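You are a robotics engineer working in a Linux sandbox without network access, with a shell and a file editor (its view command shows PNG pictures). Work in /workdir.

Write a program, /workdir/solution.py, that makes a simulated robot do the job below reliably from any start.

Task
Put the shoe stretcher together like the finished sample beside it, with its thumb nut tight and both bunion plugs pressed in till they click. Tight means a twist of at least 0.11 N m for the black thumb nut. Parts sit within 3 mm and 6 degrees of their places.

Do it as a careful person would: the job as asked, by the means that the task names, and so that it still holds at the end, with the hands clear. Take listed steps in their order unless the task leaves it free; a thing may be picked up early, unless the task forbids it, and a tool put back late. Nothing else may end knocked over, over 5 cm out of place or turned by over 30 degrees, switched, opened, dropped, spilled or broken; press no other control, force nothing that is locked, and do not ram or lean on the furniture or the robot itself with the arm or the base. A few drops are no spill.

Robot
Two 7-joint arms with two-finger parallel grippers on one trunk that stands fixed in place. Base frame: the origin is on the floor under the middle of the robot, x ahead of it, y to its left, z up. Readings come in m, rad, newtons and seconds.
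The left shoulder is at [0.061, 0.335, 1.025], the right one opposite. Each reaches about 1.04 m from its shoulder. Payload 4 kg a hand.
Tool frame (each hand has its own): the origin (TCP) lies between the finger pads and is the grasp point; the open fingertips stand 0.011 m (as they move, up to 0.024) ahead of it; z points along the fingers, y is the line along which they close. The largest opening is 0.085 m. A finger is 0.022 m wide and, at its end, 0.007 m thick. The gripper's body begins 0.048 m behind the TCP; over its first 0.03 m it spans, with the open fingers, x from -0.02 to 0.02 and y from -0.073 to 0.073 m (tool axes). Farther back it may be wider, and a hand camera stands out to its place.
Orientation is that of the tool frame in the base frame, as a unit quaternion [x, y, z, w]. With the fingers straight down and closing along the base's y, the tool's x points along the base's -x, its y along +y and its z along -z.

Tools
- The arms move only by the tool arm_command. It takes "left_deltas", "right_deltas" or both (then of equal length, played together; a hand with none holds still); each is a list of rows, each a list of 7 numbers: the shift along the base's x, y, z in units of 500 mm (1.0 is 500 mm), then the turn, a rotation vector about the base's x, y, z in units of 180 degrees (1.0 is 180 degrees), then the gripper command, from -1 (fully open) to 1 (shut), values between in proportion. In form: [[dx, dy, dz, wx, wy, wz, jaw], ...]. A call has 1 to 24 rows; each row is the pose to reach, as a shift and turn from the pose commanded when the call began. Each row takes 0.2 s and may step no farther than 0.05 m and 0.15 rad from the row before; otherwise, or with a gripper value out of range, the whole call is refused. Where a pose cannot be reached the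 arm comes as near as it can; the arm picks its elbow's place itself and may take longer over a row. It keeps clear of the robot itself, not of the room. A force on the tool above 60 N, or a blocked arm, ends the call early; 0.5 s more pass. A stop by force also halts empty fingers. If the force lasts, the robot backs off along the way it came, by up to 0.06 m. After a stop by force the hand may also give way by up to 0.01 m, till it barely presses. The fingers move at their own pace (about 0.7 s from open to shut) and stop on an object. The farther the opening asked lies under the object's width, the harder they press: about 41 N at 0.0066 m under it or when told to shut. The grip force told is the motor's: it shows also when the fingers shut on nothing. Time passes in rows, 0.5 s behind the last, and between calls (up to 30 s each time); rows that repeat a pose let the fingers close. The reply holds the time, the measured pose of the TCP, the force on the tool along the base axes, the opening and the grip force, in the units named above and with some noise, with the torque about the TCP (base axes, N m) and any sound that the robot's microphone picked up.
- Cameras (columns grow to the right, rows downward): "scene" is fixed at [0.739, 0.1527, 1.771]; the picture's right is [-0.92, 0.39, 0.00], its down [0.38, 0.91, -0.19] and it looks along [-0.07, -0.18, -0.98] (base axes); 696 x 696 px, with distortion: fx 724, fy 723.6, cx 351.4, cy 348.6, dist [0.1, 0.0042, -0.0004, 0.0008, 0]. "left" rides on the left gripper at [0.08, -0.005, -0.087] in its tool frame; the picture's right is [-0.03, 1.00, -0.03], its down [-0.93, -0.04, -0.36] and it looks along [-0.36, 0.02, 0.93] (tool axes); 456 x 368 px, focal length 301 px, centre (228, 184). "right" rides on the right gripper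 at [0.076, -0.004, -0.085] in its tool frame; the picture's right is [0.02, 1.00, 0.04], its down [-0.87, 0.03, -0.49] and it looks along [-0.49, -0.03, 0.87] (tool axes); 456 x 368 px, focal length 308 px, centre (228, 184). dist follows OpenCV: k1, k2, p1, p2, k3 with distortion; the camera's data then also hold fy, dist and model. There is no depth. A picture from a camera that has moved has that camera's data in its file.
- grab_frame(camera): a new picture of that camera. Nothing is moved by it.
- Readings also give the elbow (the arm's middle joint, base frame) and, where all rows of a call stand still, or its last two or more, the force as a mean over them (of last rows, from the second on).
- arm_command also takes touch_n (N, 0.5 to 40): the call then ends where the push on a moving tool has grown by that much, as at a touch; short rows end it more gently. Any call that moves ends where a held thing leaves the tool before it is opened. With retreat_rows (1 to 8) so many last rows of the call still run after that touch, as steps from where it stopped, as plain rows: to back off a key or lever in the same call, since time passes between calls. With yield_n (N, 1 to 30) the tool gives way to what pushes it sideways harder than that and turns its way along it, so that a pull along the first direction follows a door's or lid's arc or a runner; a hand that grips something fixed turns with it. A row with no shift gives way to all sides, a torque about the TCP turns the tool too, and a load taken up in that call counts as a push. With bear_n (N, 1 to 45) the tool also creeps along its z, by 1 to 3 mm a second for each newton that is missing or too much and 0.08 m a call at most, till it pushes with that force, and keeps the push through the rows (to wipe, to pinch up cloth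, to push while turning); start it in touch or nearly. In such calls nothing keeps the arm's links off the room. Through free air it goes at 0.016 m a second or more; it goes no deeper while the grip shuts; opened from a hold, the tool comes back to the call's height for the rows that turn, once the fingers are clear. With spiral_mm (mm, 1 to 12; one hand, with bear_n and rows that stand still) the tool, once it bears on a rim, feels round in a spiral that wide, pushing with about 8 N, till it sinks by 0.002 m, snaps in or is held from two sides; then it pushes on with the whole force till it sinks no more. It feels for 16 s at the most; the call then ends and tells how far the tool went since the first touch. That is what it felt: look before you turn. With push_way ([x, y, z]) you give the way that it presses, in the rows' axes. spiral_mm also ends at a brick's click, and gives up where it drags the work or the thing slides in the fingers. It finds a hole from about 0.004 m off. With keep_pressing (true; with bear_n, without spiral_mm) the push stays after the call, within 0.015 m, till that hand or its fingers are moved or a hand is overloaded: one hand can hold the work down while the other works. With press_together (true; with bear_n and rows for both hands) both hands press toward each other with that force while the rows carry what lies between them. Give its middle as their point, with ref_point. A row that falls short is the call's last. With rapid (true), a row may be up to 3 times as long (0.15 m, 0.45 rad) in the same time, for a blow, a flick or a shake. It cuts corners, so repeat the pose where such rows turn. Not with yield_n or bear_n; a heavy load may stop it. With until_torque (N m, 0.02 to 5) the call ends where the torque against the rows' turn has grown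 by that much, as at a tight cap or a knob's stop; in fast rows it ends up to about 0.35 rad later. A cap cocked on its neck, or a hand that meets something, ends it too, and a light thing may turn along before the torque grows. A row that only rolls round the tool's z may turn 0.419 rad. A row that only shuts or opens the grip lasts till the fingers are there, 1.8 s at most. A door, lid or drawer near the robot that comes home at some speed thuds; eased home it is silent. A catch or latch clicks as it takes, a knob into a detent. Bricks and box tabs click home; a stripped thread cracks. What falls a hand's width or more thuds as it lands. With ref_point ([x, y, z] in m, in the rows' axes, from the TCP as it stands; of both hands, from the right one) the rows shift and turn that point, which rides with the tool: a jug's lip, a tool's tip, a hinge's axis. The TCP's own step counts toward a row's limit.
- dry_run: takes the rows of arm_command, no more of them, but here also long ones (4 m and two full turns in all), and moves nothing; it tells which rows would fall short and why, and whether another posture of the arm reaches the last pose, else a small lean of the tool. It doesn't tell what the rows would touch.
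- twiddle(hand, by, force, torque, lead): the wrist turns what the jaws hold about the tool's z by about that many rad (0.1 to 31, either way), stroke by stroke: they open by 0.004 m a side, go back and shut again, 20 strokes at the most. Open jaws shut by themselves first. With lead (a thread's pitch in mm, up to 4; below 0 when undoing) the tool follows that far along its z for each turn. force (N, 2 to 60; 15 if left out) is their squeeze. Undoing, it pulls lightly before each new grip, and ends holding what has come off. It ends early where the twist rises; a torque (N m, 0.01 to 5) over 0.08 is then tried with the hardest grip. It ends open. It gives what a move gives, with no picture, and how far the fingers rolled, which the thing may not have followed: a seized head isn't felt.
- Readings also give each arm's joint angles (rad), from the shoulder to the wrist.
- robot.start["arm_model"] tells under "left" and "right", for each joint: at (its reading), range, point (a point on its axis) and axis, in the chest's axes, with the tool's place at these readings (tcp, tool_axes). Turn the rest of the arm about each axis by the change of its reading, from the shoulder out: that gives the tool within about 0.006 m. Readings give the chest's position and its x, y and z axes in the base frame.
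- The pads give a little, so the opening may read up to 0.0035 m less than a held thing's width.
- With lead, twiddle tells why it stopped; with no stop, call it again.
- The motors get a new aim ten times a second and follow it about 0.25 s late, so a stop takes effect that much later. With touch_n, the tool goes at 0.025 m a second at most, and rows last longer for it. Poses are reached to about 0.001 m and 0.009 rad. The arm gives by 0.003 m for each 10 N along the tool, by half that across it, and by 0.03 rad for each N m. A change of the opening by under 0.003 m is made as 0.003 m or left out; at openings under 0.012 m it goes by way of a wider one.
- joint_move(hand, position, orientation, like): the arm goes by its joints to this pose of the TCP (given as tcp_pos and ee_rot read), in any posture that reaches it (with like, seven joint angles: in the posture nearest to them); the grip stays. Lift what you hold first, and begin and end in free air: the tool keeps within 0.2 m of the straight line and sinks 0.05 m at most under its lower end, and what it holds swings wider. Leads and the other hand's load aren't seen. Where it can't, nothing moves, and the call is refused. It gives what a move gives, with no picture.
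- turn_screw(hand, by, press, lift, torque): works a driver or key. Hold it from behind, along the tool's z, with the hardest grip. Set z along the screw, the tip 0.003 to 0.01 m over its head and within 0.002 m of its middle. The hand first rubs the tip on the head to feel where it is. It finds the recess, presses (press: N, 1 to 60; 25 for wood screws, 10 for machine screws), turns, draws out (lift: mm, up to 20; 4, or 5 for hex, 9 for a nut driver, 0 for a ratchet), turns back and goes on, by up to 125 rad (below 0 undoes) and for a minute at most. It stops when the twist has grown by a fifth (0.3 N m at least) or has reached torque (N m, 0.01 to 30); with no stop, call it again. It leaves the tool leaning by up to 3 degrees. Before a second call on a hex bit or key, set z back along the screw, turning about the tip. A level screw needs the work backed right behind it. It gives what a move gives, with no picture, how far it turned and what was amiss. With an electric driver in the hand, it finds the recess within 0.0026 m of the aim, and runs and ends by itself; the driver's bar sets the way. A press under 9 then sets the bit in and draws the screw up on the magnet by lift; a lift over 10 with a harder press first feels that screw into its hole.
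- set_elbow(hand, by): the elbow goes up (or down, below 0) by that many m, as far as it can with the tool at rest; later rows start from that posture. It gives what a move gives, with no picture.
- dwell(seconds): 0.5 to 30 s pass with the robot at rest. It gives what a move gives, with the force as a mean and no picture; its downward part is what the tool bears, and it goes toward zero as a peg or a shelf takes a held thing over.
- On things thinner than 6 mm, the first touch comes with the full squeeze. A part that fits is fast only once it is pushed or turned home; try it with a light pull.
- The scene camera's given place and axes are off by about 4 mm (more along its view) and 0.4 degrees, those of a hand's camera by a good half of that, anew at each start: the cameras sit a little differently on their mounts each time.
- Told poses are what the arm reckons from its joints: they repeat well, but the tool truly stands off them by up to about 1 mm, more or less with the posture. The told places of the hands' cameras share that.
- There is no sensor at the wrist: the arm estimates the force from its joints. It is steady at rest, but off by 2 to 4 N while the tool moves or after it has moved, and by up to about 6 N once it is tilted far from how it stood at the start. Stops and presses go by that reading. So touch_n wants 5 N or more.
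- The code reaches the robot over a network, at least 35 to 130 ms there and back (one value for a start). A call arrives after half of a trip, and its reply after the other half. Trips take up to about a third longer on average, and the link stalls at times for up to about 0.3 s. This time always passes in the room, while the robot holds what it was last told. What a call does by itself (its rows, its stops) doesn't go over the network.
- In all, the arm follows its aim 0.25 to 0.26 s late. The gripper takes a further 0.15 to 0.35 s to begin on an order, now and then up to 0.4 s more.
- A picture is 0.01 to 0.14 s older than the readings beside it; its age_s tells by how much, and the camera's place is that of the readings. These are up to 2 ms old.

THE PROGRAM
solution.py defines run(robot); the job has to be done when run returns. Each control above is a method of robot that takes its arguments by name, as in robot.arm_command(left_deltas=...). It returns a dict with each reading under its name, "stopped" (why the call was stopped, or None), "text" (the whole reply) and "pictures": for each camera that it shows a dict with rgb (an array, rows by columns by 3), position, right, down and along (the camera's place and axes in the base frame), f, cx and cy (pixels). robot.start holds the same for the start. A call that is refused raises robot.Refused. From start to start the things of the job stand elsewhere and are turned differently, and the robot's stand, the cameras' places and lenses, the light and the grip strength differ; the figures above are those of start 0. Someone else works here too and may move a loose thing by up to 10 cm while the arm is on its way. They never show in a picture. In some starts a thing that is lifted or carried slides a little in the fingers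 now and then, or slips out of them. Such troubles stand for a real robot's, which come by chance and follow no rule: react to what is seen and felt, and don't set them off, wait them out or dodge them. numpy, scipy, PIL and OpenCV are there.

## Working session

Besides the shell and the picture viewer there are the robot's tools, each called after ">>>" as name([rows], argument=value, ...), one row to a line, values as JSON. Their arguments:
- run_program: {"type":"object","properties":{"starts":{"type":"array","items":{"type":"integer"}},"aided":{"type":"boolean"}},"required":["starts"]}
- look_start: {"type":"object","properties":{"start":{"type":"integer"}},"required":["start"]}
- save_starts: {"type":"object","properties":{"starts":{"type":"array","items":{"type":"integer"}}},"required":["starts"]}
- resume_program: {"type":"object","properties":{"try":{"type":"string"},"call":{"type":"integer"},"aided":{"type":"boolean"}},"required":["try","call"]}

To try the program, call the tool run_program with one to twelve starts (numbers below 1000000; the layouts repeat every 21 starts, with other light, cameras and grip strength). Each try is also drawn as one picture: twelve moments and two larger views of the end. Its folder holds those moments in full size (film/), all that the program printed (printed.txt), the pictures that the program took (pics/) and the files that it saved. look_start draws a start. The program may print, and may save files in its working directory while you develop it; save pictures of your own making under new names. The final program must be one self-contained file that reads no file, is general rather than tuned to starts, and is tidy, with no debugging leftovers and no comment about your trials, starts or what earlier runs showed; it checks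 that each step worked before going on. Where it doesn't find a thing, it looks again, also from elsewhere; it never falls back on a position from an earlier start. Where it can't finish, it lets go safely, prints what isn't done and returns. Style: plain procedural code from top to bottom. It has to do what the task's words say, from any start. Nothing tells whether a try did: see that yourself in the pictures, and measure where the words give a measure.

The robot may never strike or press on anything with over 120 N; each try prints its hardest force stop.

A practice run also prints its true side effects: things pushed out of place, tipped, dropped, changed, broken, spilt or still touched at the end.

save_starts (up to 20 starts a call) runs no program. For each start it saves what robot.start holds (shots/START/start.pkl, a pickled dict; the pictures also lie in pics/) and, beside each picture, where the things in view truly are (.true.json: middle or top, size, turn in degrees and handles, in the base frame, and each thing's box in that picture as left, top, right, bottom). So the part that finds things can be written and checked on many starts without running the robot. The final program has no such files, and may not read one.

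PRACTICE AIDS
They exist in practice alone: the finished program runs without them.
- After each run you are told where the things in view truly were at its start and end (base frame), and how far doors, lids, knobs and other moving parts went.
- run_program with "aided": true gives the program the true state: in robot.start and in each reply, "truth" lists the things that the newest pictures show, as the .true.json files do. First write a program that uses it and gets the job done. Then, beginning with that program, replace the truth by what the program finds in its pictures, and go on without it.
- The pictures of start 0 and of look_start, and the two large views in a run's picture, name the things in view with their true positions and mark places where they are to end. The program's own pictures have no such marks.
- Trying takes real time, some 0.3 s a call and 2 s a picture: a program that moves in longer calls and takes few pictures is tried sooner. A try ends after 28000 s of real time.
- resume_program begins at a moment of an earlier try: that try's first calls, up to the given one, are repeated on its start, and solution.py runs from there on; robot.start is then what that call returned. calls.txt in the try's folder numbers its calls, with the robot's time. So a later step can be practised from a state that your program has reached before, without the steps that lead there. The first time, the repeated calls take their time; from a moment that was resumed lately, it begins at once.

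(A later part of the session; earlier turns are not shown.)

>>> run_program(starts=[32,27,36,1,2,9,10,13], aided=true)

```text
start 32: the program ran to its end; ended at 1222 s after 609 calls; force stops 0; side effects: none; picture: runs/024_start32/film.png
truly, at the start (base frame, m): stretcher spindle middle [0.713, -0.03, 0.769], turned -78.0 degrees; long toe block middle [0.742, -0.344, 0.757], turned -155.0 degrees; short toe block middle [0.608, -0.314, 0.757], turned 105.0 degrees; brass bridge plate middle [0.604, 0.127, 0.74], turned -161.0 degrees; heel block middle [0.719, 0.192, 0.762], turned 166.0 degrees; black thumb nut middle [0.541, -0.008, 0.743], turned 149.0 degrees; white bunion plug middle [0.617, -0.065, 0.744], turned 135.0 degrees; white bunion plug middle [0.533, -0.216, 0.744], turned -28.0 degrees; stretcher work board middle [0.71, -0.036, 0.735], turned -94.0 degrees; finished sample stretcher middle [0.849, 0.154, 0.77], turned -94.0 degrees
truly, at the end (base frame, m): stretcher spindle middle [0.674, -0.07, 0.769], turned -89.0 degrees; long toe block middle [0.701, -0.186, 0.761], turned -89.0 degrees; short toe block middle [0.651, -0.182, 0.761], turned -89.0 degrees; brass bridge plate middle [0.676, -0.134, 0.786], turned 91.0 degrees; heel block middle [0.673, -0.006, 0.762], turned -89.0 degrees; black thumb nut middle [0.676, -0.134, 0.797], turned -75.0 degrees; white bunion plug middle [0.699, -0.193, 0.772], turned -162.0 degrees; white bunion plug middle [0.653, -0.194, 0.771], turned -140.0 degrees
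truly, parts that move: white left trainer tongue turns from 0 (shut) to 150 (open) degrees: 132.3 at the start, 132.3 to 132.3 on the way, 132.3 at the end
The shoe stretcher is put together.
END calls 609 clock 1222.0 real 1495

start 27: the program ran to its end; ended at 1197 s after 584 calls; force stops 0; side effects: none; picture: runs/024_start27/film.png
truly, at the start (base frame, m): stretcher spindle middle [0.75, -0.1, 0.754], turned -73.0 degrees; long toe block middle [0.788, -0.344, 0.742], turned 75.0 degrees; short toe block middle [0.696, -0.31, 0.742], turned -96.0 degrees; brass bridge plate middle [0.625, 0.088, 0.727], turned -170.0 degrees; heel block middle [0.548, 0.046, 0.736], turned 164.0 degrees; black thumb nut middle [0.621, 0.025, 0.729], turned -2.0 degrees; white bunion plug middle [0.588, -0.058, 0.73], turned 44.0 degrees; white bunion plug middle [0.604, -0.113, 0.73], turned 19.0 degrees; stretcher work board middle [0.74, -0.052, 0.722], turned -90.0 degrees; finished sample stretcher middle [0.858, 0.134, 0.755], turned -90.0 degrees
truly, at the end (base frame, m): stretcher spindle middle [0.696, -0.051, 0.754], turned -91.0 degrees; long toe block middle [0.717, -0.161, 0.746], turned -91.0 degrees; short toe block middle [0.67, -0.155, 0.746], turned -91.0 degrees; brass bridge plate middle [0.694, -0.111, 0.769], turned 89.0 degrees; heel block middle [0.696, 0.009, 0.747], turned -92.0 degrees; black thumb nut middle [0.694, -0.111, 0.78], turned -114.0 degrees; white bunion plug middle [0.715, -0.167, 0.756], turned -60.0 degrees; white bunion plug middle [0.672, -0.166, 0.757], turned -58.0 degrees
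truly, parts that move: white left trainer tongue turns from 0 (shut) to 150 (open) degrees: 143.5 at the start, 143.5 to 143.5 on the way, 143.5 at the end
The shoe stretcher is put together.
END calls 584 clock 1196.6 real 1412

start 36: the program ran to its end; ended at 1142 s after 548 calls; force stops 0; side effects: none; picture: runs/024_start36/film.png
truly, at the start (base frame, m): stretcher spindle middle [0.672, 0.044, 0.772], turned -96.0 degrees; long toe block middle [0.684, -0.265, 0.761], turned 148.0 degrees; short toe block middle [0.569, -0.243, 0.761], turned 45.0 degrees; brass bridge plate middle [0.586, 0.136, 0.745], turned -36.0 degrees; heel block middle [0.672, 0.295, 0.765], turned 164.0 degrees; black thumb nut middle [0.516, 0.027, 0.748], turned 94.0 degrees; white bunion plug middle [0.522, -0.132, 0.749], turned 72.0 degrees; white bunion plug middle [0.635, -0.162, 0.749], turned -73.0 degrees; stretcher work board middle [0.67, 0.014, 0.74], turned -94.0 degrees; finished sample stretcher middle [0.801, 0.195, 0.774], turned -94.0 degrees
truly, at the end (base frame, m): stretcher spindle middle [0.671, 0.045, 0.772], turned -97.0 degrees; long toe block middle [0.68, -0.067, 0.765], turned -97.0 degrees; short toe block middle [0.634, -0.057, 0.765], turned -98.0 degrees; brass bridge plate middle [0.663, -0.014, 0.788], turned -97.0 degrees; heel block middle [0.679, 0.105, 0.765], turned -98.0 degrees; black thumb nut middle [0.663, -0.015, 0.799], turned -93.0 degrees; white bunion plug middle [0.634, -0.068, 0.775], turned -140.0 degrees; white bunion plug middle [0.677, -0.073, 0.775], turned -154.0 degrees
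truly, parts that move: white left trainer tongue turns from 0 (shut) to 150 (open) degrees: 130.6 at the start, 130.6 to 130.6 on the way, 130.6 at the end
The shoe stretcher is put together.
END calls 548 clock 1141.5 real 1343

start 1: the program ran to its end; ended at 1045 s after 527 calls; force stops 0; side effects: none; picture: runs/024_start1/film.png
truly, at the start (base frame, m): stretcher spindle middle [0.746, -0.082, 0.758], turned -105.0 degrees; long toe block middle [0.762, -0.333, 0.746], turned 61.0 degrees; short toe block middle [0.663, -0.312, 0.746], turned -82.0 degrees; brass bridge plate middle [0.643, 0.095, 0.731], turned 176.0 degrees; heel block middle [0.695, 0.202, 0.751], turned 44.0 degrees; black thumb nut middle [0.709, 0.054, 0.733], turned -84.0 degrees; white bunion plug middle [0.652, -0.069, 0.734], turned 151.0 degrees; white bunion plug middle [0.657, -0.189, 0.734], turned -132.0 degrees; stretcher work board middle [0.752, -0.061, 0.725], turned -95.0 degrees; finished sample stretcher middle [0.887, 0.119, 0.759], turned -95.0 degrees
truly, at the end (base frame, m): stretcher spindle middle [0.744, -0.08, 0.758], turned -106.0 degrees; long toe block middle [0.736, -0.193, 0.75], turned -107.0 degrees; short toe block middle [0.692, -0.176, 0.75], turned -106.0 degrees; brass bridge plate middle [0.727, -0.138, 0.774], turned 74.0 degrees; heel block middle [0.761, -0.022, 0.751], turned -106.0 degrees; black thumb nut middle [0.727, -0.139, 0.785], turned 173.0 degrees; white bunion plug middle [0.732, -0.199, 0.76], turned -158.0 degrees; white bunion plug middle [0.691, -0.187, 0.76], turned -159.0 degrees
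truly, parts that move: white left trainer tongue turns from 0 (shut) to 150 (open) degrees: 132 at the start, 132 to 132 on the way, 132 at the end
The shoe stretcher is put together.
END calls 527 clock 1044.8 real 1294

start 2: the program ran to its end; ended at 1129 s after 567 calls; force stops 0; side effects: none; picture: runs/024_start2/film.png
truly, at the start (base frame, m): stretcher spindle middle [0.725, -0.059, 0.76], turned -97.0 degrees; long toe block middle [0.774, -0.348, 0.748], turned 160.0 degrees; short toe block middle [0.626, -0.294, 0.748], turned 105.0 degrees; brass bridge plate middle [0.632, 0.119, 0.732], turned 173.0 degrees; heel block middle [0.764, 0.195, 0.753], turned -134.0 degrees; black thumb nut middle [0.595, 0.086, 0.734], turned -2.0 degrees; white bunion plug middle [0.575, -0.064, 0.735], turned -106.0 degrees; white bunion plug middle [0.585, -0.121, 0.735], turned 62.0 degrees; stretcher work board middle [0.739, -0.041, 0.727], turned -96.0 degrees; finished sample stretcher middle [0.881, 0.141, 0.761], turned -96.0 degrees
truly, at the end (base frame, m): stretcher spindle middle [0.725, -0.058, 0.76], turned -96.0 degrees; long toe block middle [0.737, -0.174, 0.752], turned -96.0 degrees; short toe block middle [0.688, -0.164, 0.752], turned -96.0 degrees; brass bridge plate middle [0.718, -0.12, 0.776], turned 83.0 degrees; heel block middle [0.732, 0.005, 0.753], turned -98.0 degrees; black thumb nut middle [0.718, -0.12, 0.788], turned -178.0 degrees; white bunion plug middle [0.69, -0.176, 0.763], turned 137.0 degrees; white bunion plug middle [0.734, -0.181, 0.762], turned -129.0 degrees
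truly, parts that move: white left trainer tongue turns from 0 (shut) to 150 (open) degrees: 126.7 at the start, 126.7 to 126.7 on the way, 126.7 at the end
short toe block: the short toe block has slipped out of the right hand
The shoe stretcher is put together.
END calls 566 clock 1128.5 real 1367

start 9: the program ran to its end; ended at 1316 s after 669 calls; force stops 0; side effects: none; picture: runs/024_start9/film.png
truly, at the start (base frame, m): stretcher spindle middle [0.731, -0.046, 0.761], turned -97.0 degrees; long toe block middle [0.752, -0.35, 0.748], turned 42.0 degrees; short toe block middle [0.624, -0.3, 0.748], turned -69.0 degrees; brass bridge plate middle [0.62, 0.111, 0.732], turned 12.0 degrees; heel block middle [0.688, 0.219, 0.753], turned -180.0 degrees; black thumb nut middle [0.635, -0.073, 0.734], turned -48.0 degrees; white bunion plug middle [0.532, -0.074, 0.724], turned 78.0 degrees; white bunion plug middle [0.546, -0.183, 0.735], turned 41.0 degrees; stretcher work board middle [0.721, -0.043, 0.727], turned -93.0 degrees; finished sample stretcher middle [0.856, 0.148, 0.762], turned -93.0 degrees
truly, at the end (base frame, m): stretcher spindle middle [0.733, -0.047, 0.761], turned -96.0 degrees; long toe block middle [0.746, -0.165, 0.752], turned -96.0 degrees; short toe block middle [0.696, -0.155, 0.752], turned -96.0 degrees; brass bridge plate middle [0.727, -0.111, 0.777], turned -96.0 degrees; heel block middle [0.739, 0.016, 0.753], turned -96.0 degrees; black thumb nut middle [0.726, -0.111, 0.788], turned 6.0 degrees; white bunion plug middle [0.697, -0.167, 0.763], turned -107.0 degrees; white bunion plug middle [0.743, -0.172, 0.764], turned -147.0 degrees
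truly, parts that move: white left trainer tongue turns from 0 (shut) to 150 (open) degrees: 110.9 at the start, 110.9 to 110.9 on the way, 110.9 at the end
long toe block: the long toe block has been moved
long toe block: the long toe block has slipped out of the right hand
long toe block: the long toe block is not where it seemed to be
long toe block: the long toe block is not where it seemed to be
long toe block: the long toe block is not where it seemed to be
The shoe stretcher is put together.
END calls 668 clock 1316.3 real 1532

start 10: the program ran to its end; ended at 1540 s after 759 calls; force stops 0; side effects: none; picture: runs/024_start10/film.png
truly, at the start (base frame, m): stretcher spindle middle [0.699, 0.021, 0.754], turned -85.0 degrees; long toe block middle [0.654, -0.254, 0.742], turned -165.0 degrees; short toe block middle [0.777, -0.234, 0.742], turned -63.0 degrees; brass bridge plate middle [0.563, 0.169, 0.727], turned 177.0 degrees; heel block middle [0.525, 0.111, 0.747], turned 122.0 degrees; black thumb nut middle [0.542, -0.032, 0.729], turned 46.0 degrees; white bunion plug middle [0.609, -0.02, 0.73], turned 35.0 degrees; white bunion plug middle [0.508, -0.071, 0.719], turned 17.0 degrees; stretcher work board middle [0.687, 0.022, 0.722], turned -86.0 degrees; finished sample stretcher middle [0.795, 0.221, 0.756], turned -86.0 degrees
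truly, at the end (base frame, m): stretcher spindle middle [0.686, -0.083, 0.754], turned -105.0 degrees; long toe block middle [0.681, -0.198, 0.746], turned -105.0 degrees; short toe block middle [0.635, -0.181, 0.746], turned -105.0 degrees; brass bridge plate middle [0.67, -0.142, 0.77], turned 75.0 degrees; heel block middle [0.702, -0.022, 0.747], turned -105.0 degrees; black thumb nut middle [0.67, -0.142, 0.781], turned 43.0 degrees; white bunion plug middle [0.635, -0.192, 0.758], turned -39.0 degrees; white bunion plug middle [0.677, -0.204, 0.757], turned 147.0 degrees
truly, parts that move: white left trainer tongue turns from 0 (shut) to 150 (open) degrees: 130.7 at the start, 130.7 to 130.7 on the way, 130.7 at the end
short toe block: the short toe block has been moved
first plug: the fingers missed the spindle and shut to 25.2 mm
first plug: the fingers missed the spindle and shut to 24.5 mm
first plug: the fingers missed the spindle and shut to 24.5 mm
first plug: the fingers missed the spindle and shut to 24.8 mm
first plug: the fingers missed the spindle and shut to 25.2 mm
The shoe stretcher is put together.
END calls 759 clock 1539.5 real 1743

start 13: the program ran to its end; ended at 1121 s after 539 calls; force stops 0; side effects: none; picture: runs/024_start13/film.png
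truly, at the start (base frame, m): stretcher spindle middle [0.684, 0.067, 0.764], turned -98.0 degrees; long toe block middle [0.652, -0.172, 0.752], turned 91.0 degrees; short toe block middle [0.751, -0.179, 0.752], turned 45.0 degrees; brass bridge plate middle [0.57, 0.198, 0.737], turned 179.0 degrees; heel block middle [0.586, 0.401, 0.757], turned 94.0 degrees; black thumb nut middle [0.529, 0.113, 0.739], turned -75.0 degrees; white bunion plug middle [0.6, 0.044, 0.74], turned -79.0 degrees; white bunion plug middle [0.552, -0.019, 0.74], turned 139.0 degrees; stretcher work board middle [0.693, 0.083, 0.732], turned -86.0 degrees; finished sample stretcher middle [0.798, 0.28, 0.765], turned -86.0 degrees
truly, at the end (base frame, m): stretcher spindle middle [0.683, 0.069, 0.764], turned -99.0 degrees; long toe block middle [0.69, -0.044, 0.756], turned -99.0 degrees; short toe block middle [0.643, -0.032, 0.756], turned -99.0 degrees; brass bridge plate middle [0.675, 0.009, 0.78], turned -98.0 degrees; heel block middle [0.692, 0.128, 0.757], turned -99.0 degrees; black thumb nut middle [0.674, 0.008, 0.791], turned -109.0 degrees; white bunion plug middle [0.644, -0.044, 0.767], turned 177.0 degrees; white bunion plug middle [0.687, -0.05, 0.766], turned -46.0 degrees
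truly, parts that move: white left trainer tongue turns from 0 (shut) to 150 (open) degrees: 108.6 at the start, 108.6 to 108.6 on the way, 108.6 at the end
The shoe stretcher is put together.
END calls 539 clock 1120.7 real 1386
```

```bash
cd /workdir && dev/s.sh 10 9 2 2>&1 | cut -c1-220 | head -150
```

```text
== 10

(long) #16 take:r put_on m[0.3 0.3 2.2] OFF [0.3 -0.1 0.8] r[0.1 -0.2 0.3] s0.96 
(short) #63 take:r <<short toe block: the short toe block has been moved>>
(short) #78 take:r lay_down
(short) #104 take:r put_on m[-0.1 0.1 10.4] OFF [-0.3 -0.3 0. ] r[-0.4 -0.1 0.5] s0.98 
(heel) #159 take:l put_on m[0.8 0.1 -1.4] OFF [-1.1 0.3 -0.9] r[0.1 0.1 0.6] s0.73 
(bridge) #213 take:r put_on m[-0.5 0.3 -0.5] OFF [-0.3 0.3 0.2] r[-1.2 -0.1 0.3] s0.88 
(thumb nut) #264 take:r put_on m[0.2 -0.3 6.2] OFF [0.4 -0.5 6.2] r[-1.2 -2.4 -0.9] s0.77 
tighten_nut() #317 OFF [0.4 -0.1 6. ] r[-0.2 -2.2 -1.6] s0.81  try_twist=True OFF [0.6 -0.7 0.6] r[-2.1 -1.1 -0.7] s0.74 
(first plug) #366 slide_spindle take:r <<first plug: the fingers missed the spindle and shut to 25.2 mm>>
(first plug) #396 slide_spindle take:r <<first plug: the fingers missed the spindle and shut to 24.5 mm>>
(first plug) #425 slide_spindle take:r <<first plug: the fingers missed the spindle and shut to 24.5 mm>>
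(first plug) #454 slide_spindle take:r <<first plug: the fingers missed the spindle and shut to 24.8 mm>>
(first plug) #483 slide_spindle take:r <<first plug: the fingers missed the spindle and shut to 25.2 mm>>
(first plug) #512 slide_spindle take:r
(first plug) #540 take:l lay_down
(first plug) #581 take:r put_on m[0.5 -0. 6.1] OFF [0.1 0.2 5.4] r[-0.2 -0.5 -0.5] s0.98  press_home press=True OFF [0.1 0.1 -0.2] r[-0.4 0.5 -0.4] s0.96 
(second plug) #671 take:r put_on m[-0.3 0.1 5.8] OFF [-0.4 0.1 5.6] r[-0.1 -1.1 -0.2] s0.95  press_home press=True OFF [0.1 -0.3 0.8] r[0.9 1. 0.1] s0.94  <<The shoe stretcher is put together.>> <<END calls 759 clock 153
== 9

(long) #16 take:r <<long toe block: the long toe block has been moved>>
(long) #31 take:r put_on <<long toe block: the long toe block has slipped out of the right hand>>
(long) #57 <<long toe block: the long toe block is not where it seemed to be>>
(long) #66 <<long toe block: the long toe block is not where it seemed to be>>
(long) #86 <<long toe block: the long toe block is not where it seemed to be>>
(long) #96 take:r lay_down
(long) #148 take:r put_on m[-0.4 0.4 2. ] OFF [-0.2 -0.6 0.7] r[-0.3 -0.4 -0.4] s0.92 
(short) #207 take:r put_on m[-0.2 -0.7 8.3] OFF [0.5 0.1 -0.5] r[0.5 -0.4 -0.4] s0.89 
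(heel) #261 take:l put_on m[-0.1 -0.1 -1. ] OFF [-0.1 0.5 -0.9] r[0.1 -0.2 -0. ] s0.81 
(bridge) #314 take:r put_on m[0.3 0.9 0.2] OFF [0.2 0.7 -0.6] r[-1.4 -0.5 -0.1] s0.88 
(thumb nut) #369 take:r put_on m[-0.2 0.2 5.8] OFF [0.1 -0.1 5.2] r[-2.6 -1.5 0.8] s0.75 
tighten_nut() #421 OFF [0.1 -0.1 5. ] r[-1.1 -2.2 1.4] s0.75  try_twist=True OFF [0.3 -0.2 -0.6] r[-2.3 -2.4 -0.9] s0.72 
(first plug) #472 take:r put_on m[-0.3 -0.1 8.1] OFF [0.2 0.2 6.8] r[-1. 0.7 -0.3] s0.96  press_home press=True OFF [0.7 0.1 -0.8] r[2.2 0. 0.1] s0.91 
(second plug) #554 take:r lay_down
(second plug) #584 take:r put_on m[0.6 0.3 9.4] OFF [0.1 0.1 6.9] r[-1.1 -1. -0. ] s0.92  press_home press=True OFF [0.2 -0. -0.1] r[0.7 -1. -0. ] s0.95  <<The shoe stretcher is put together.>> <<END calls 668 clock 1316
== 2

(long) #16 take:r put_on m[0.2 0.3 2. ] OFF [-0.1 -0.3 1.2] r[0.1 -0.4 -0.5] s0.91 
(short) #66 take:r put_on <<short toe block: the short toe block has slipped out of the right hand>>
(short) #95 take:r put_on m[0.1 -0.3 8.7] OFF [0.2 -0.3 -0.4] r[0.1 -0.3 -0.3] s0.96 
(heel) #147 take:l put_on m[0.1 0.2 -0.9] OFF [0.3 0.4 -0.3] r[0.1 -0. -0.1] s0.94 
(bridge) #200 take:r put_on m[0.6 -0.1 -0.3] OFF [0. 0.2 -0.7] r[-0.8 -0.4 0.2] s0.87 
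(thumb nut) #256 take:r put_on m[-0. 0.6 5.9] OFF [0.4 -0.1 5. ] r[0.5 -2.4 -0.3] s0.84 
tighten_nut() #310 OFF [0.2 -0.3 4.9] r[-0.4 -2.2 -0.5] s0.80  try_twist=True OFF [0.4 0.1 -0.3] r[0.1 -2.1 -1.4] s0.78 
(first plug) #361 take:r lay_down
(first plug) #390 take:r put_on m[0.4 -0.1 7.2] OFF [-0.1 0.1 4.8] r[-0.7 -0.4 0.7] s0.98  press_home press=True OFF [0.7 0.2 -1.7] r[0.3 -1.5 -0.6] s0.89 
(second plug) #477 take:l put_on m[0.3 -0.1 5.2] OFF [-0.2 0.1 4.6] r[-0.6 -0.1 0.2] s0.98  press_home press=True OFF [-0. 0.2 -0.2] r[-0.8 0.4 0.1] s0.97  <<The shoe stretcher is put together.>> <<END calls 566 clock 11
```

```bash
cd /workdir && wc -l src/*.py && cat src/70_work.py
```

```text
   84 src/10_base.py
  187 src/20_shapes.py
  158 src/30_fit.py
  151 src/35_find.py
  143 src/40_arm.py
  383 src/50_plan.py
  292 src/60_look.py
  355 src/70_work.py
 1753 total
# ---------------------------------------------------------------- handling parts

def take(hand, name, grasp):
    """Shuts the hand on a thing where it lies."""
    free_way_for(hand)
    open_wide(hand)
    views = views_round(hand, shift(z=0.035) @ grasp['pose'] @ grasp['T'], 0.03)
    T, share, *_ = fit(covered(views, besides(name)), SHAPE[name], grasp['pose'], [2 * MM] * 3 + [0, 0, 0.03])
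    last_share = fit(covered(views[-1:], besides(name)), SHAPE[name], T, [MM, MM, 0, 0, 0, 0], (1.5, 1))[1]
    if min(share, last_share + 0.1) < LEAST_SHARE[name] - 0.08 or apart(T, grasp['pose']) > 5 * MM:
        raise Trouble(f'the {name} has been moved')
    goal = T @ grasp['T']
    grip(hand, grasp['opening'])
    settle(hand, shift(z=(tool(hand) - goal)[2, 3]) @ goal)
    if lower(hand, goal, 8):
        if apart(tool(hand), goal) > 3 * MM:
            raise Trouble(f'something is in the way at the {name}')
        move(hand, shift(z=MM) @ tool(hand))
    hold = inv(tool(hand)) @ T
    if grasp['square']:
        grip(hand, grasp['width'] + 2 * MM)
    width = grip(hand, max(grasp['width'] - 0.014, 0))
    if abs(width + 1.5 * MM - grasp['width']) > (4 if grasp['square'] else 9) * MM:
        raise Trouble(f'the fingers missed the {name} and shut to {width / MM:.1f} mm')
    HELD[hand] = name, shift(y=(inv(grasp['T']) - hold)[1, 3]) @ hold
    STATE['last seen'][name] = PLACE.pop(name)
    STATE['taken at'], STATE['first hold'] = tool(hand), HELD[hand][1]


def as_held(hand):
    """The grasp that the hand has of its load, as the only way to carry it."""
    return {hand: [dict(T=inv(HELD[hand][1]), width=float(reading(hand, 'gripper_width')), cost=0)]}


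def check_hold(hand, view):
    """Sees how the part really lies in the fingers. One picture does not tell how far a small part has slid, only that it has."""
    name, hold = HELD[hand]
    view, start = dict(view, cover=view['fingers']), view['tool'] @ (hold if name in BLOCKS else STATE['first hold'])
    pads = view['tool'] @ shift(z=0.015)
    leeway = [MM, MM, MM, 0.02, 0.03, 0.02] if name in BLOCKS else [MM, MM, 0.5 * MM, 0.01, 0.02, 0.01]
    T, share, *_ = fit([view], SHAPE[name], start, leeway, frame=pads)
    if name in BLOCKS and share < 0.8:
        for x, z, pitch in itertools.product((-3 * MM, 3 * MM), (-2 * MM, 4 * MM), (-0.3, -0.15, 0, 0.15, 0.3)):
            slid = pose_change(pads, np.array([x, 0, z, 0, pitch, 0, 0])) @ start
            other, better, *_ = fit([view], SHAPE[name], slid, np.multiply(leeway, [3, 1, 3, 1, 4, 1]), frame=pads)
            if better - 0.1 > share:
                T, share = other, better - 0.1
    if share < 0.35 or name not in BLOCKS and apart(T, start) > 2.5 * MM:
        raise Trouble(f'the {name} has slid in the fingers')
    HELD[hand] = name, inv(view['tool']) @ T


def let_go(hand):
    """Opens the fingers a little and draws them up."""
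    if hand in HELD:
        name, hold = HELD.pop(hand)
        PLACE[name] = tool(hand) @ hold
    grip(hand, min(reading(hand, 'gripper_width') + 6.5 * MM, FULL_OPENING))
    move(hand, shift(z=0.025) @ tool(hand), 0.005)


def lay_down(hand, pose):
    """Carries the held part to a free spot and sets it down there."""
    goal = pose @ inv(HELD[hand][1])
    travel(hand, goal)
    if lower(hand, shift(z=-3 * MM) @ goal, 6):
        if apart(tool(hand), goal) > 0.012:
            raise Trouble(f'something is in the way under the {HELD[hand][0]}')
        move(hand, shift(z=0.5 * MM) @ tool(hand))
    let_go(hand)


def aim(hand, grasp, target, views=()):
    """Sees the held part and the spindle in the same pictures, and gives the tool's pose that brings the part to the target."""
    name, views = HELD[hand][0], views or [look(hand)]
    check_hold(hand, views[-1])
    sight_spindle(views, name)
    turned = norm(rotvec(grasp['T'] @ HELD[hand][1])) > 0.08
    if turned and not best_carry(as_held(hand), [shift(z=(LET_GO[name] + 1) * MM) @ PLACE[SPINDLE] @ target], make_relief()):
        raise Trouble(f'the {name} has turned in the fingers')
    return PLACE[SPINDLE] @ target @ inv(HELD[hand][1])


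def put_on(hand, grasp, target):
    """Lowers the held part toward that pose on the spindle till it is engaged, and lets it go."""
    name = HELD[hand][0]
    over = shift(z=(MEETS[name] + 4) * MM)
    past_the_stud = shift(y=2.5 * MM * TOES[name][0] if name in TOES else 0) @ over @ target
    check_hold(hand, look(hand))
    goal = aim(hand, grasp, past_the_stud, views_round(hand, PLACE[SPINDLE] @ past_the_stud @ grasp['T'], 0.025))
    travel(hand, goal)
    if lower(hand, goal, 10):
        raise Trouble(f'something is in the way of the {name}')
    for x, y in ((0, 0), (0, 0), (1, 0), (-1, 0), (0, 1), (0, -1)):
        goal = aim(hand, grasp, shift(0.7 * MM * x, 0.7 * MM * y) @ target)
        settle(hand, shift(z=-2 * MM) @ over @ goal)
        lower(hand, shift(z=-(12 if name in PLUGS else 3) * MM) @ goal, 12 if name in PLUGS else 7)
        goal = aim(hand, grasp, target)
        miss = ((tool(hand) - goal) @ HELD[hand][1])[:3, 3] / MM
        if miss[2] < ENGAGED[name] and norm(miss[:2]) < (1 if name in PLUGS and miss[2] > 6.5 else 2.5):
            let_go(hand)
            return
        move(hand, shift(z=max(MEETS[name] + 4 - miss[2], 3) * MM) @ tool(hand), 0.005)
    raise Trouble(f'the {name} does not go on')


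def slide_spindle(name):
    """Moves the spindle over the board to where that part can be worked on."""
    plan = plan_slide(name)
    if not plan:
        raise Trouble(f'there is no room to fit the {name}')
    hand, grasp, poses = plan
    riders = {part: inv(PLACE[SPINDLE]) @ PLACE[part] for part in SEAT if over_seat(part)}
    take(hand, SPINDLE, grasp)
    if poses[1:]:
        height, hold = tool(hand)[2, 3], HELD[hand][1]
        play(hand, [shift(z=height - T[2, 3]) @ T for T in poses[1:] @ inv(hold)], touch_n=14)
        let_go(hand)
    else:
        move(hand, shift(z=0.02) @ tool(hand), 0.005)
        lay_down(hand, poses[0])
    PLACE.update({part: PLACE[SPINDLE] @ T for part, T in riders.items()})
    STATE['measured'].discard(SPINDLE)


def bring(name):
    """Takes a loose part one step on: onto the spindle if it can be done, else to where it can."""
    inspect(name)
    carry, direct = plan_carry(name) if workable(name) else (None, False)
    if not carry:
        if workable(name) and norm(put(PLACE[SPINDLE], bulk(SPINDLE)) - middle(name, PLACE[name]), axis=1).min() > 0.12:
            raise Trouble(f'the {name} cannot be taken where it lies')
        slide_spindle(name)
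        return
    hand, grasp, pose = carry
    target = shift(z=-LET_GO[name] * MM) @ inv(PLACE[SPINDLE]) @ pose
    take(hand, name, grasp)
    move(hand, shift(z=0.02) @ tool(hand), 0.005)
    if direct:
        put_on(hand, grasp, target)
    else:
        lay_down(hand, pose)


def stand_over(name, hands, grasps, relief):
    """The best of those hands and grasps for work on that part; if none reaches it, the spindle is moved."""
    plan = best_carry(dict.fromkeys(hands, grasps), [shift(z=8 * MM) @ PLACE[SPINDLE]], relief)
    if not plan:
        slide_spindle(name)
        raise Trouble(f'the {name} was out of reach')
    return plan[:2]


def give(hand, force):
    """How far the arm's joints let the tool shift and turn under that force on the fingertips."""
    T = tool(hand)
    joints = np.array([shoulder(hand), reading(hand, 'elbow'), put(T, [0, 0, -WRIST_TO_TCP])])
    turns = np.cross(put(T, [0, 0, 0.02]) - joints, force) / np.array([[1000], [1000], [400]])
    return np.cross(turns, T[:3, 3] - joints).sum(0), turns.sum(0)


def press(hand, force, depth):
    """Pushes straight down, step by step, till something snaps or that force or depth is reached; then eases off."""
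    start, rest, pushed, snapped = tool(hand), reading(hand, 'ft_force'), np.zeros(6), False
    for _ in range(30):
        now = tool(hand)
        step, twist = give(hand, -4 * UP)
        goal = at(turn(*twist) @ start, np.r_[start[:2, 3], now[2, 3]] + step)
        pushed += np.r_[(goal - now)[:3, 3], rotvec(goal @ inv(now))]
        reply = play(hand, line_to(hand, goal, 1.5 * MM) + [goal] * 2)
        snapped = 'heard: snap' in reply['text'] or 'heard: click' in reply['text']
        if reply['stopped']:
            return snapped
        if snapped or (reading(hand, 'ft_force') - rest)[2] > force or (start - tool(hand))[2, 3] > depth:
            break
    now = tool(hand)
    eased = at(turn(*-pushed[3:]) @ now, (2 * now - start)[:3, 3] - pushed[:3])
    play(hand, line_to(hand, eased, 5 * MM) + [eased] * 2)
    return snapped


def press_home(name, error):
    """Presses a part that stands proud down with the shut fingertips; tells whether it clicked."""
    top = (0, 0, 13.7) if name in PLUGS else (0, 0, 49.6) if name == HEEL else (0, 8 * TOES[name][0], 31)
    grasps = upright_grasps(np.add(SEAT[name], top), 0, 0.06 if name in PLUGS else 0.4)
    hand, grasp = stand_over(name, SIDE, grasps, make_relief([name]))
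    free_way_for(hand)
    open_wide(hand)
    sight_spindle(views_round(hand, shift(z=error[2, 3] + 0.03) @ PLACE[SPINDLE] @ grasp['T'], 0.03), name)
    goal = shift(z=error[2, 3] + 2 * MM) @ PLACE[SPINDLE] @ grasp['T']
    grip(hand, 0)
    settle(hand, goal)
    snapped = press(hand, 48 if name in PLUGS else 25, error[2, 3] + 6 * MM)
    move(hand, shift(z=0.02) @ goal, 0.006)
    return snapped


def straighten(name, error):
    """Pinches a plug that leans in its hole upright."""
    yaw = np.arctan2(error[1, 2], error[0, 2]) + PI / 2
    point = np.add(SEAT[name], (0, 0, max(error[2, 3] / MM + 1, 5)))
    grasps = [pinch(point, yaw + half + aside, 0, 15.5, 3 * abs(aside)) for half in (0, PI) for aside in (0, 0.3, -0.3, 0.6, -0.6)]
    plan = best_carry(dict.fromkeys(SIDE, grasps), [PLACE[SPINDLE]], make_relief([name]))
    if plan:
        hand, grasp, _ = plan
        free_way_for(hand)
        open_wide(hand)
        sight_spindle(views_round(hand, shift(z=0.03) @ PLACE[SPINDLE] @ grasp['T'], 0.03), name)
        grip(hand, grasp['width'] + 9 * MM)
        settle(hand, shift(z=0.016) @ PLACE[SPINDLE] @ grasp['T'])
        lower(hand, PLACE[SPINDLE] @ grasp['T'], 6)
        grip(hand, grasp['width'] - 4 * MM)
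        let_go(hand)


def refresh(*names):
    """Makes sure of the places of the spindle and of those parts."""
    find(SPINDLE, *names)
    need(SPINDLE, *names)
    if SPINDLE not in STATE['measured']:
        inspect(SPINDLE)


def fit_part(name):
    """Does what is next to get a part onto its seat; tells whether it sits there."""
    if not over_seat(name):
        refresh(name)
        bring(name)
    if not over_seat(name):
        return False
    error, room = off_seat(name), (1.5 if name in PLUGS else LET_GO[NUT] + 1.5 if name == NUT else 2.3) * MM
    if name in PLUGS and over_seat(name) and error[2, 3] > room:
        if tilt(error) > 0.055:
            straighten(name, error)
            error = off_seat(name)
        if over_seat(name) and tilt(error) < 0.09:
            clicked = press_home(name, error)
            error, room = off_seat(name), room + MM * clicked
    elif name in BLOCKS and over_seat(name) and room < error[2, 3] < 0.016:
        press_home(name, error)
        error = off_seat(name)
    if sits(name, error, room):
        set_built(STATE['built'] + [name])
        return True
    if over_seat(name) and name not in PLUGS:
        bring(name)
    return False


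def sits(name, error, room):
    angle = 0 if name == NUT else tilt(error) if name in PLUGS else norm(rotvec(error))
    return norm(error[:2, 3]) < 2.5 * MM and error[2, 3] < room and angle < 0.1


def try_twist(hand):
    """Grips the nut and turns it on in small steps; tells whether it stood up to twice the twist that is asked."""
    play(hand, [tool(hand) @ turn(z=0.02 * k) for k in (1, 2, 3)])
    rest = reading(hand, 'ft_torque')[2]
    grip(hand, 0)
    for _ in range(12):
        play(hand, [tool(hand) @ turn(z=0.015 * k) for k in (1, 2)])
        if reading(hand, 'ft_torque')[2] - rest > 2 * TIGHT:
            return True
    return False


def tighten_nut():
    """Runs the nut down and tightens it, while the other hand keeps the spindle from turning along."""
    refresh()
    hand, helper = nut_and_knob_hands()
    cage = plan_cage()
    if not workable(NUT):
        slide_spindle(NUT)
        return False
    grasp = stand_over(NUT, [hand], upright_grasps(SEAT[NUT] + 2 * UP, 24.7), None)[1]
    proud = max(off_seat(NUT)[2, 3], 0)
    set_built(STATE['built'] + [NUT])
    free_way_for(helper)
    open_wide(helper)
    sight_spindle(views_round(helper, shift(z=0.05) @ PLACE[SPINDLE] @ cage[1]['T'], 0.03), NUT)
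    grip(helper, cage[1]['width'] + 0.012)
    move(helper, shift(z=0.05) @ PLACE[SPINDLE] @ cage[1]['T'])
    if lower(helper, PLACE[SPINDLE] @ cage[1]['T'], 8):
        raise Trouble('something is in the way at the knob')
    grip(helper, cage[1]['width'] + 1.5 * MM)
    open_wide(hand)
    sight_spindle(views_round(hand, shift(z=proud + 0.03) @ PLACE[SPINDLE] @ grasp['T'], 0.025), NUT)
    goal = shift(z=proud) @ PLACE[SPINDLE] @ grasp['T']
    grip(hand, grasp['width'] + 0.011)
    settle(hand, shift(z=0.015) @ goal)
    if lower(hand, goal, 8):
        raise Trouble('something is in the way at the nut')
    for _ in range(4):
        if 'stopped' in call('twiddle', hand=hand, by=31, lead=1.0, torque=0.3)['text']:
            break
    tight = try_twist(hand)
    let_go(hand)
    let_go(helper)
    error = off_seat(NUT)
    set_built(STATE['built'] + [NUT])
    return tight and sits(NUT, error, 2.3 * MM)


# ---------------------------------------------------------------- the job

def set_aside(hand):
    """Lays the held part on a free spot, if it can on its usual face."""
    name, hold = HELD[hand]
    origin = STATE['taken at'] @ hold
    carry = plan_stopover(name, usual_face(name), origin, as_held(hand)) or plan_stopover(name, origin, origin, as_held(hand))
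    lay_down(hand, carry[2] if carry else origin)


def clear_hands():
    """Sets down what the hands still hold, and takes them out of the work."""
    for hand in sorted(SIDE, key=lambda hand: -tool(hand)[2, 3]):
        for attempt in range(3):
            try:
                if hand in HELD and HELD[hand][0] != SPINDLE:
                    if attempt == 0:
                        set_aside(hand)
                    else:
                        lower(hand, shift(z=PLACE[BOARD][2, 3] - tool(hand)[2, 3]) @ tool(hand), 6)
                if hand in HELD or reading(hand, 'finger_force') > 5:
                    let_go(hand)
                park(hand)
                break
            except Trouble as trouble:
                print(f'clearing the {hand} hand: {trouble}')


def do_step(step):
    """Works at one step of the job till it is done; tells whether it is."""
    for _ in range(12):
        try:
            if step == 'survey':
                size_up()
                return True
            if tighten_nut() if step == 'tightening' else fit_part(step):
                return True
        except Trouble as trouble:
            print(f'{step}: {trouble}')
            clear_hands()
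    return False


def run(robot):
    STATE.update({'robot': robot, 'readings': dict(robot.start), 'opening': dict.fromkeys(SIDE, FULL_OPENING), 'mount': {},
                  'told mount': {}, 'built': [], 'measured': set(), 'tumbled': set(), 'last seen': {}, 'not at': {}})
    HELD.clear()
    steps = ['survey', *TOES, HEEL, BRIDGE, NUT, 'tightening', *PLUGS]
    while steps and do_step(steps[0]):
        steps.pop(0)
    clear_hands()
    print('Not done: ' + ', '.join(steps) if steps else 'The shoe stretcher is put together.')
```

```bash
cd /workdir && cat dev/l.sh; ls -d tries/*024* 2>/dev/null || ls | head -30
```

```text
#!/bin/bash
# l.sh RUN_START [from-pattern] [lines] [width]
d=$(ls -d /workdir/runs/*start$1 | tail -1); sed -n "/${2:-.}/,\$p" $d/dev.txt | head -${3:-1000} | sed 's/-> None //; s/\([^ ]\)  */\1 /g; s/\[ /[/g; s/ \]/]/g; s/\([^0-9]\)0\.\([0-9]\)/\1.\2/g; s/-*0\. /0 /g; s/vs truth/T/; s/ toe block//; s/ block//; s/ real=[0-9]*//' | cut -c1-${4:-200}
__pycache__
dev
mk.sh
pics
runs
shots
solution.py
src
start0
v
```

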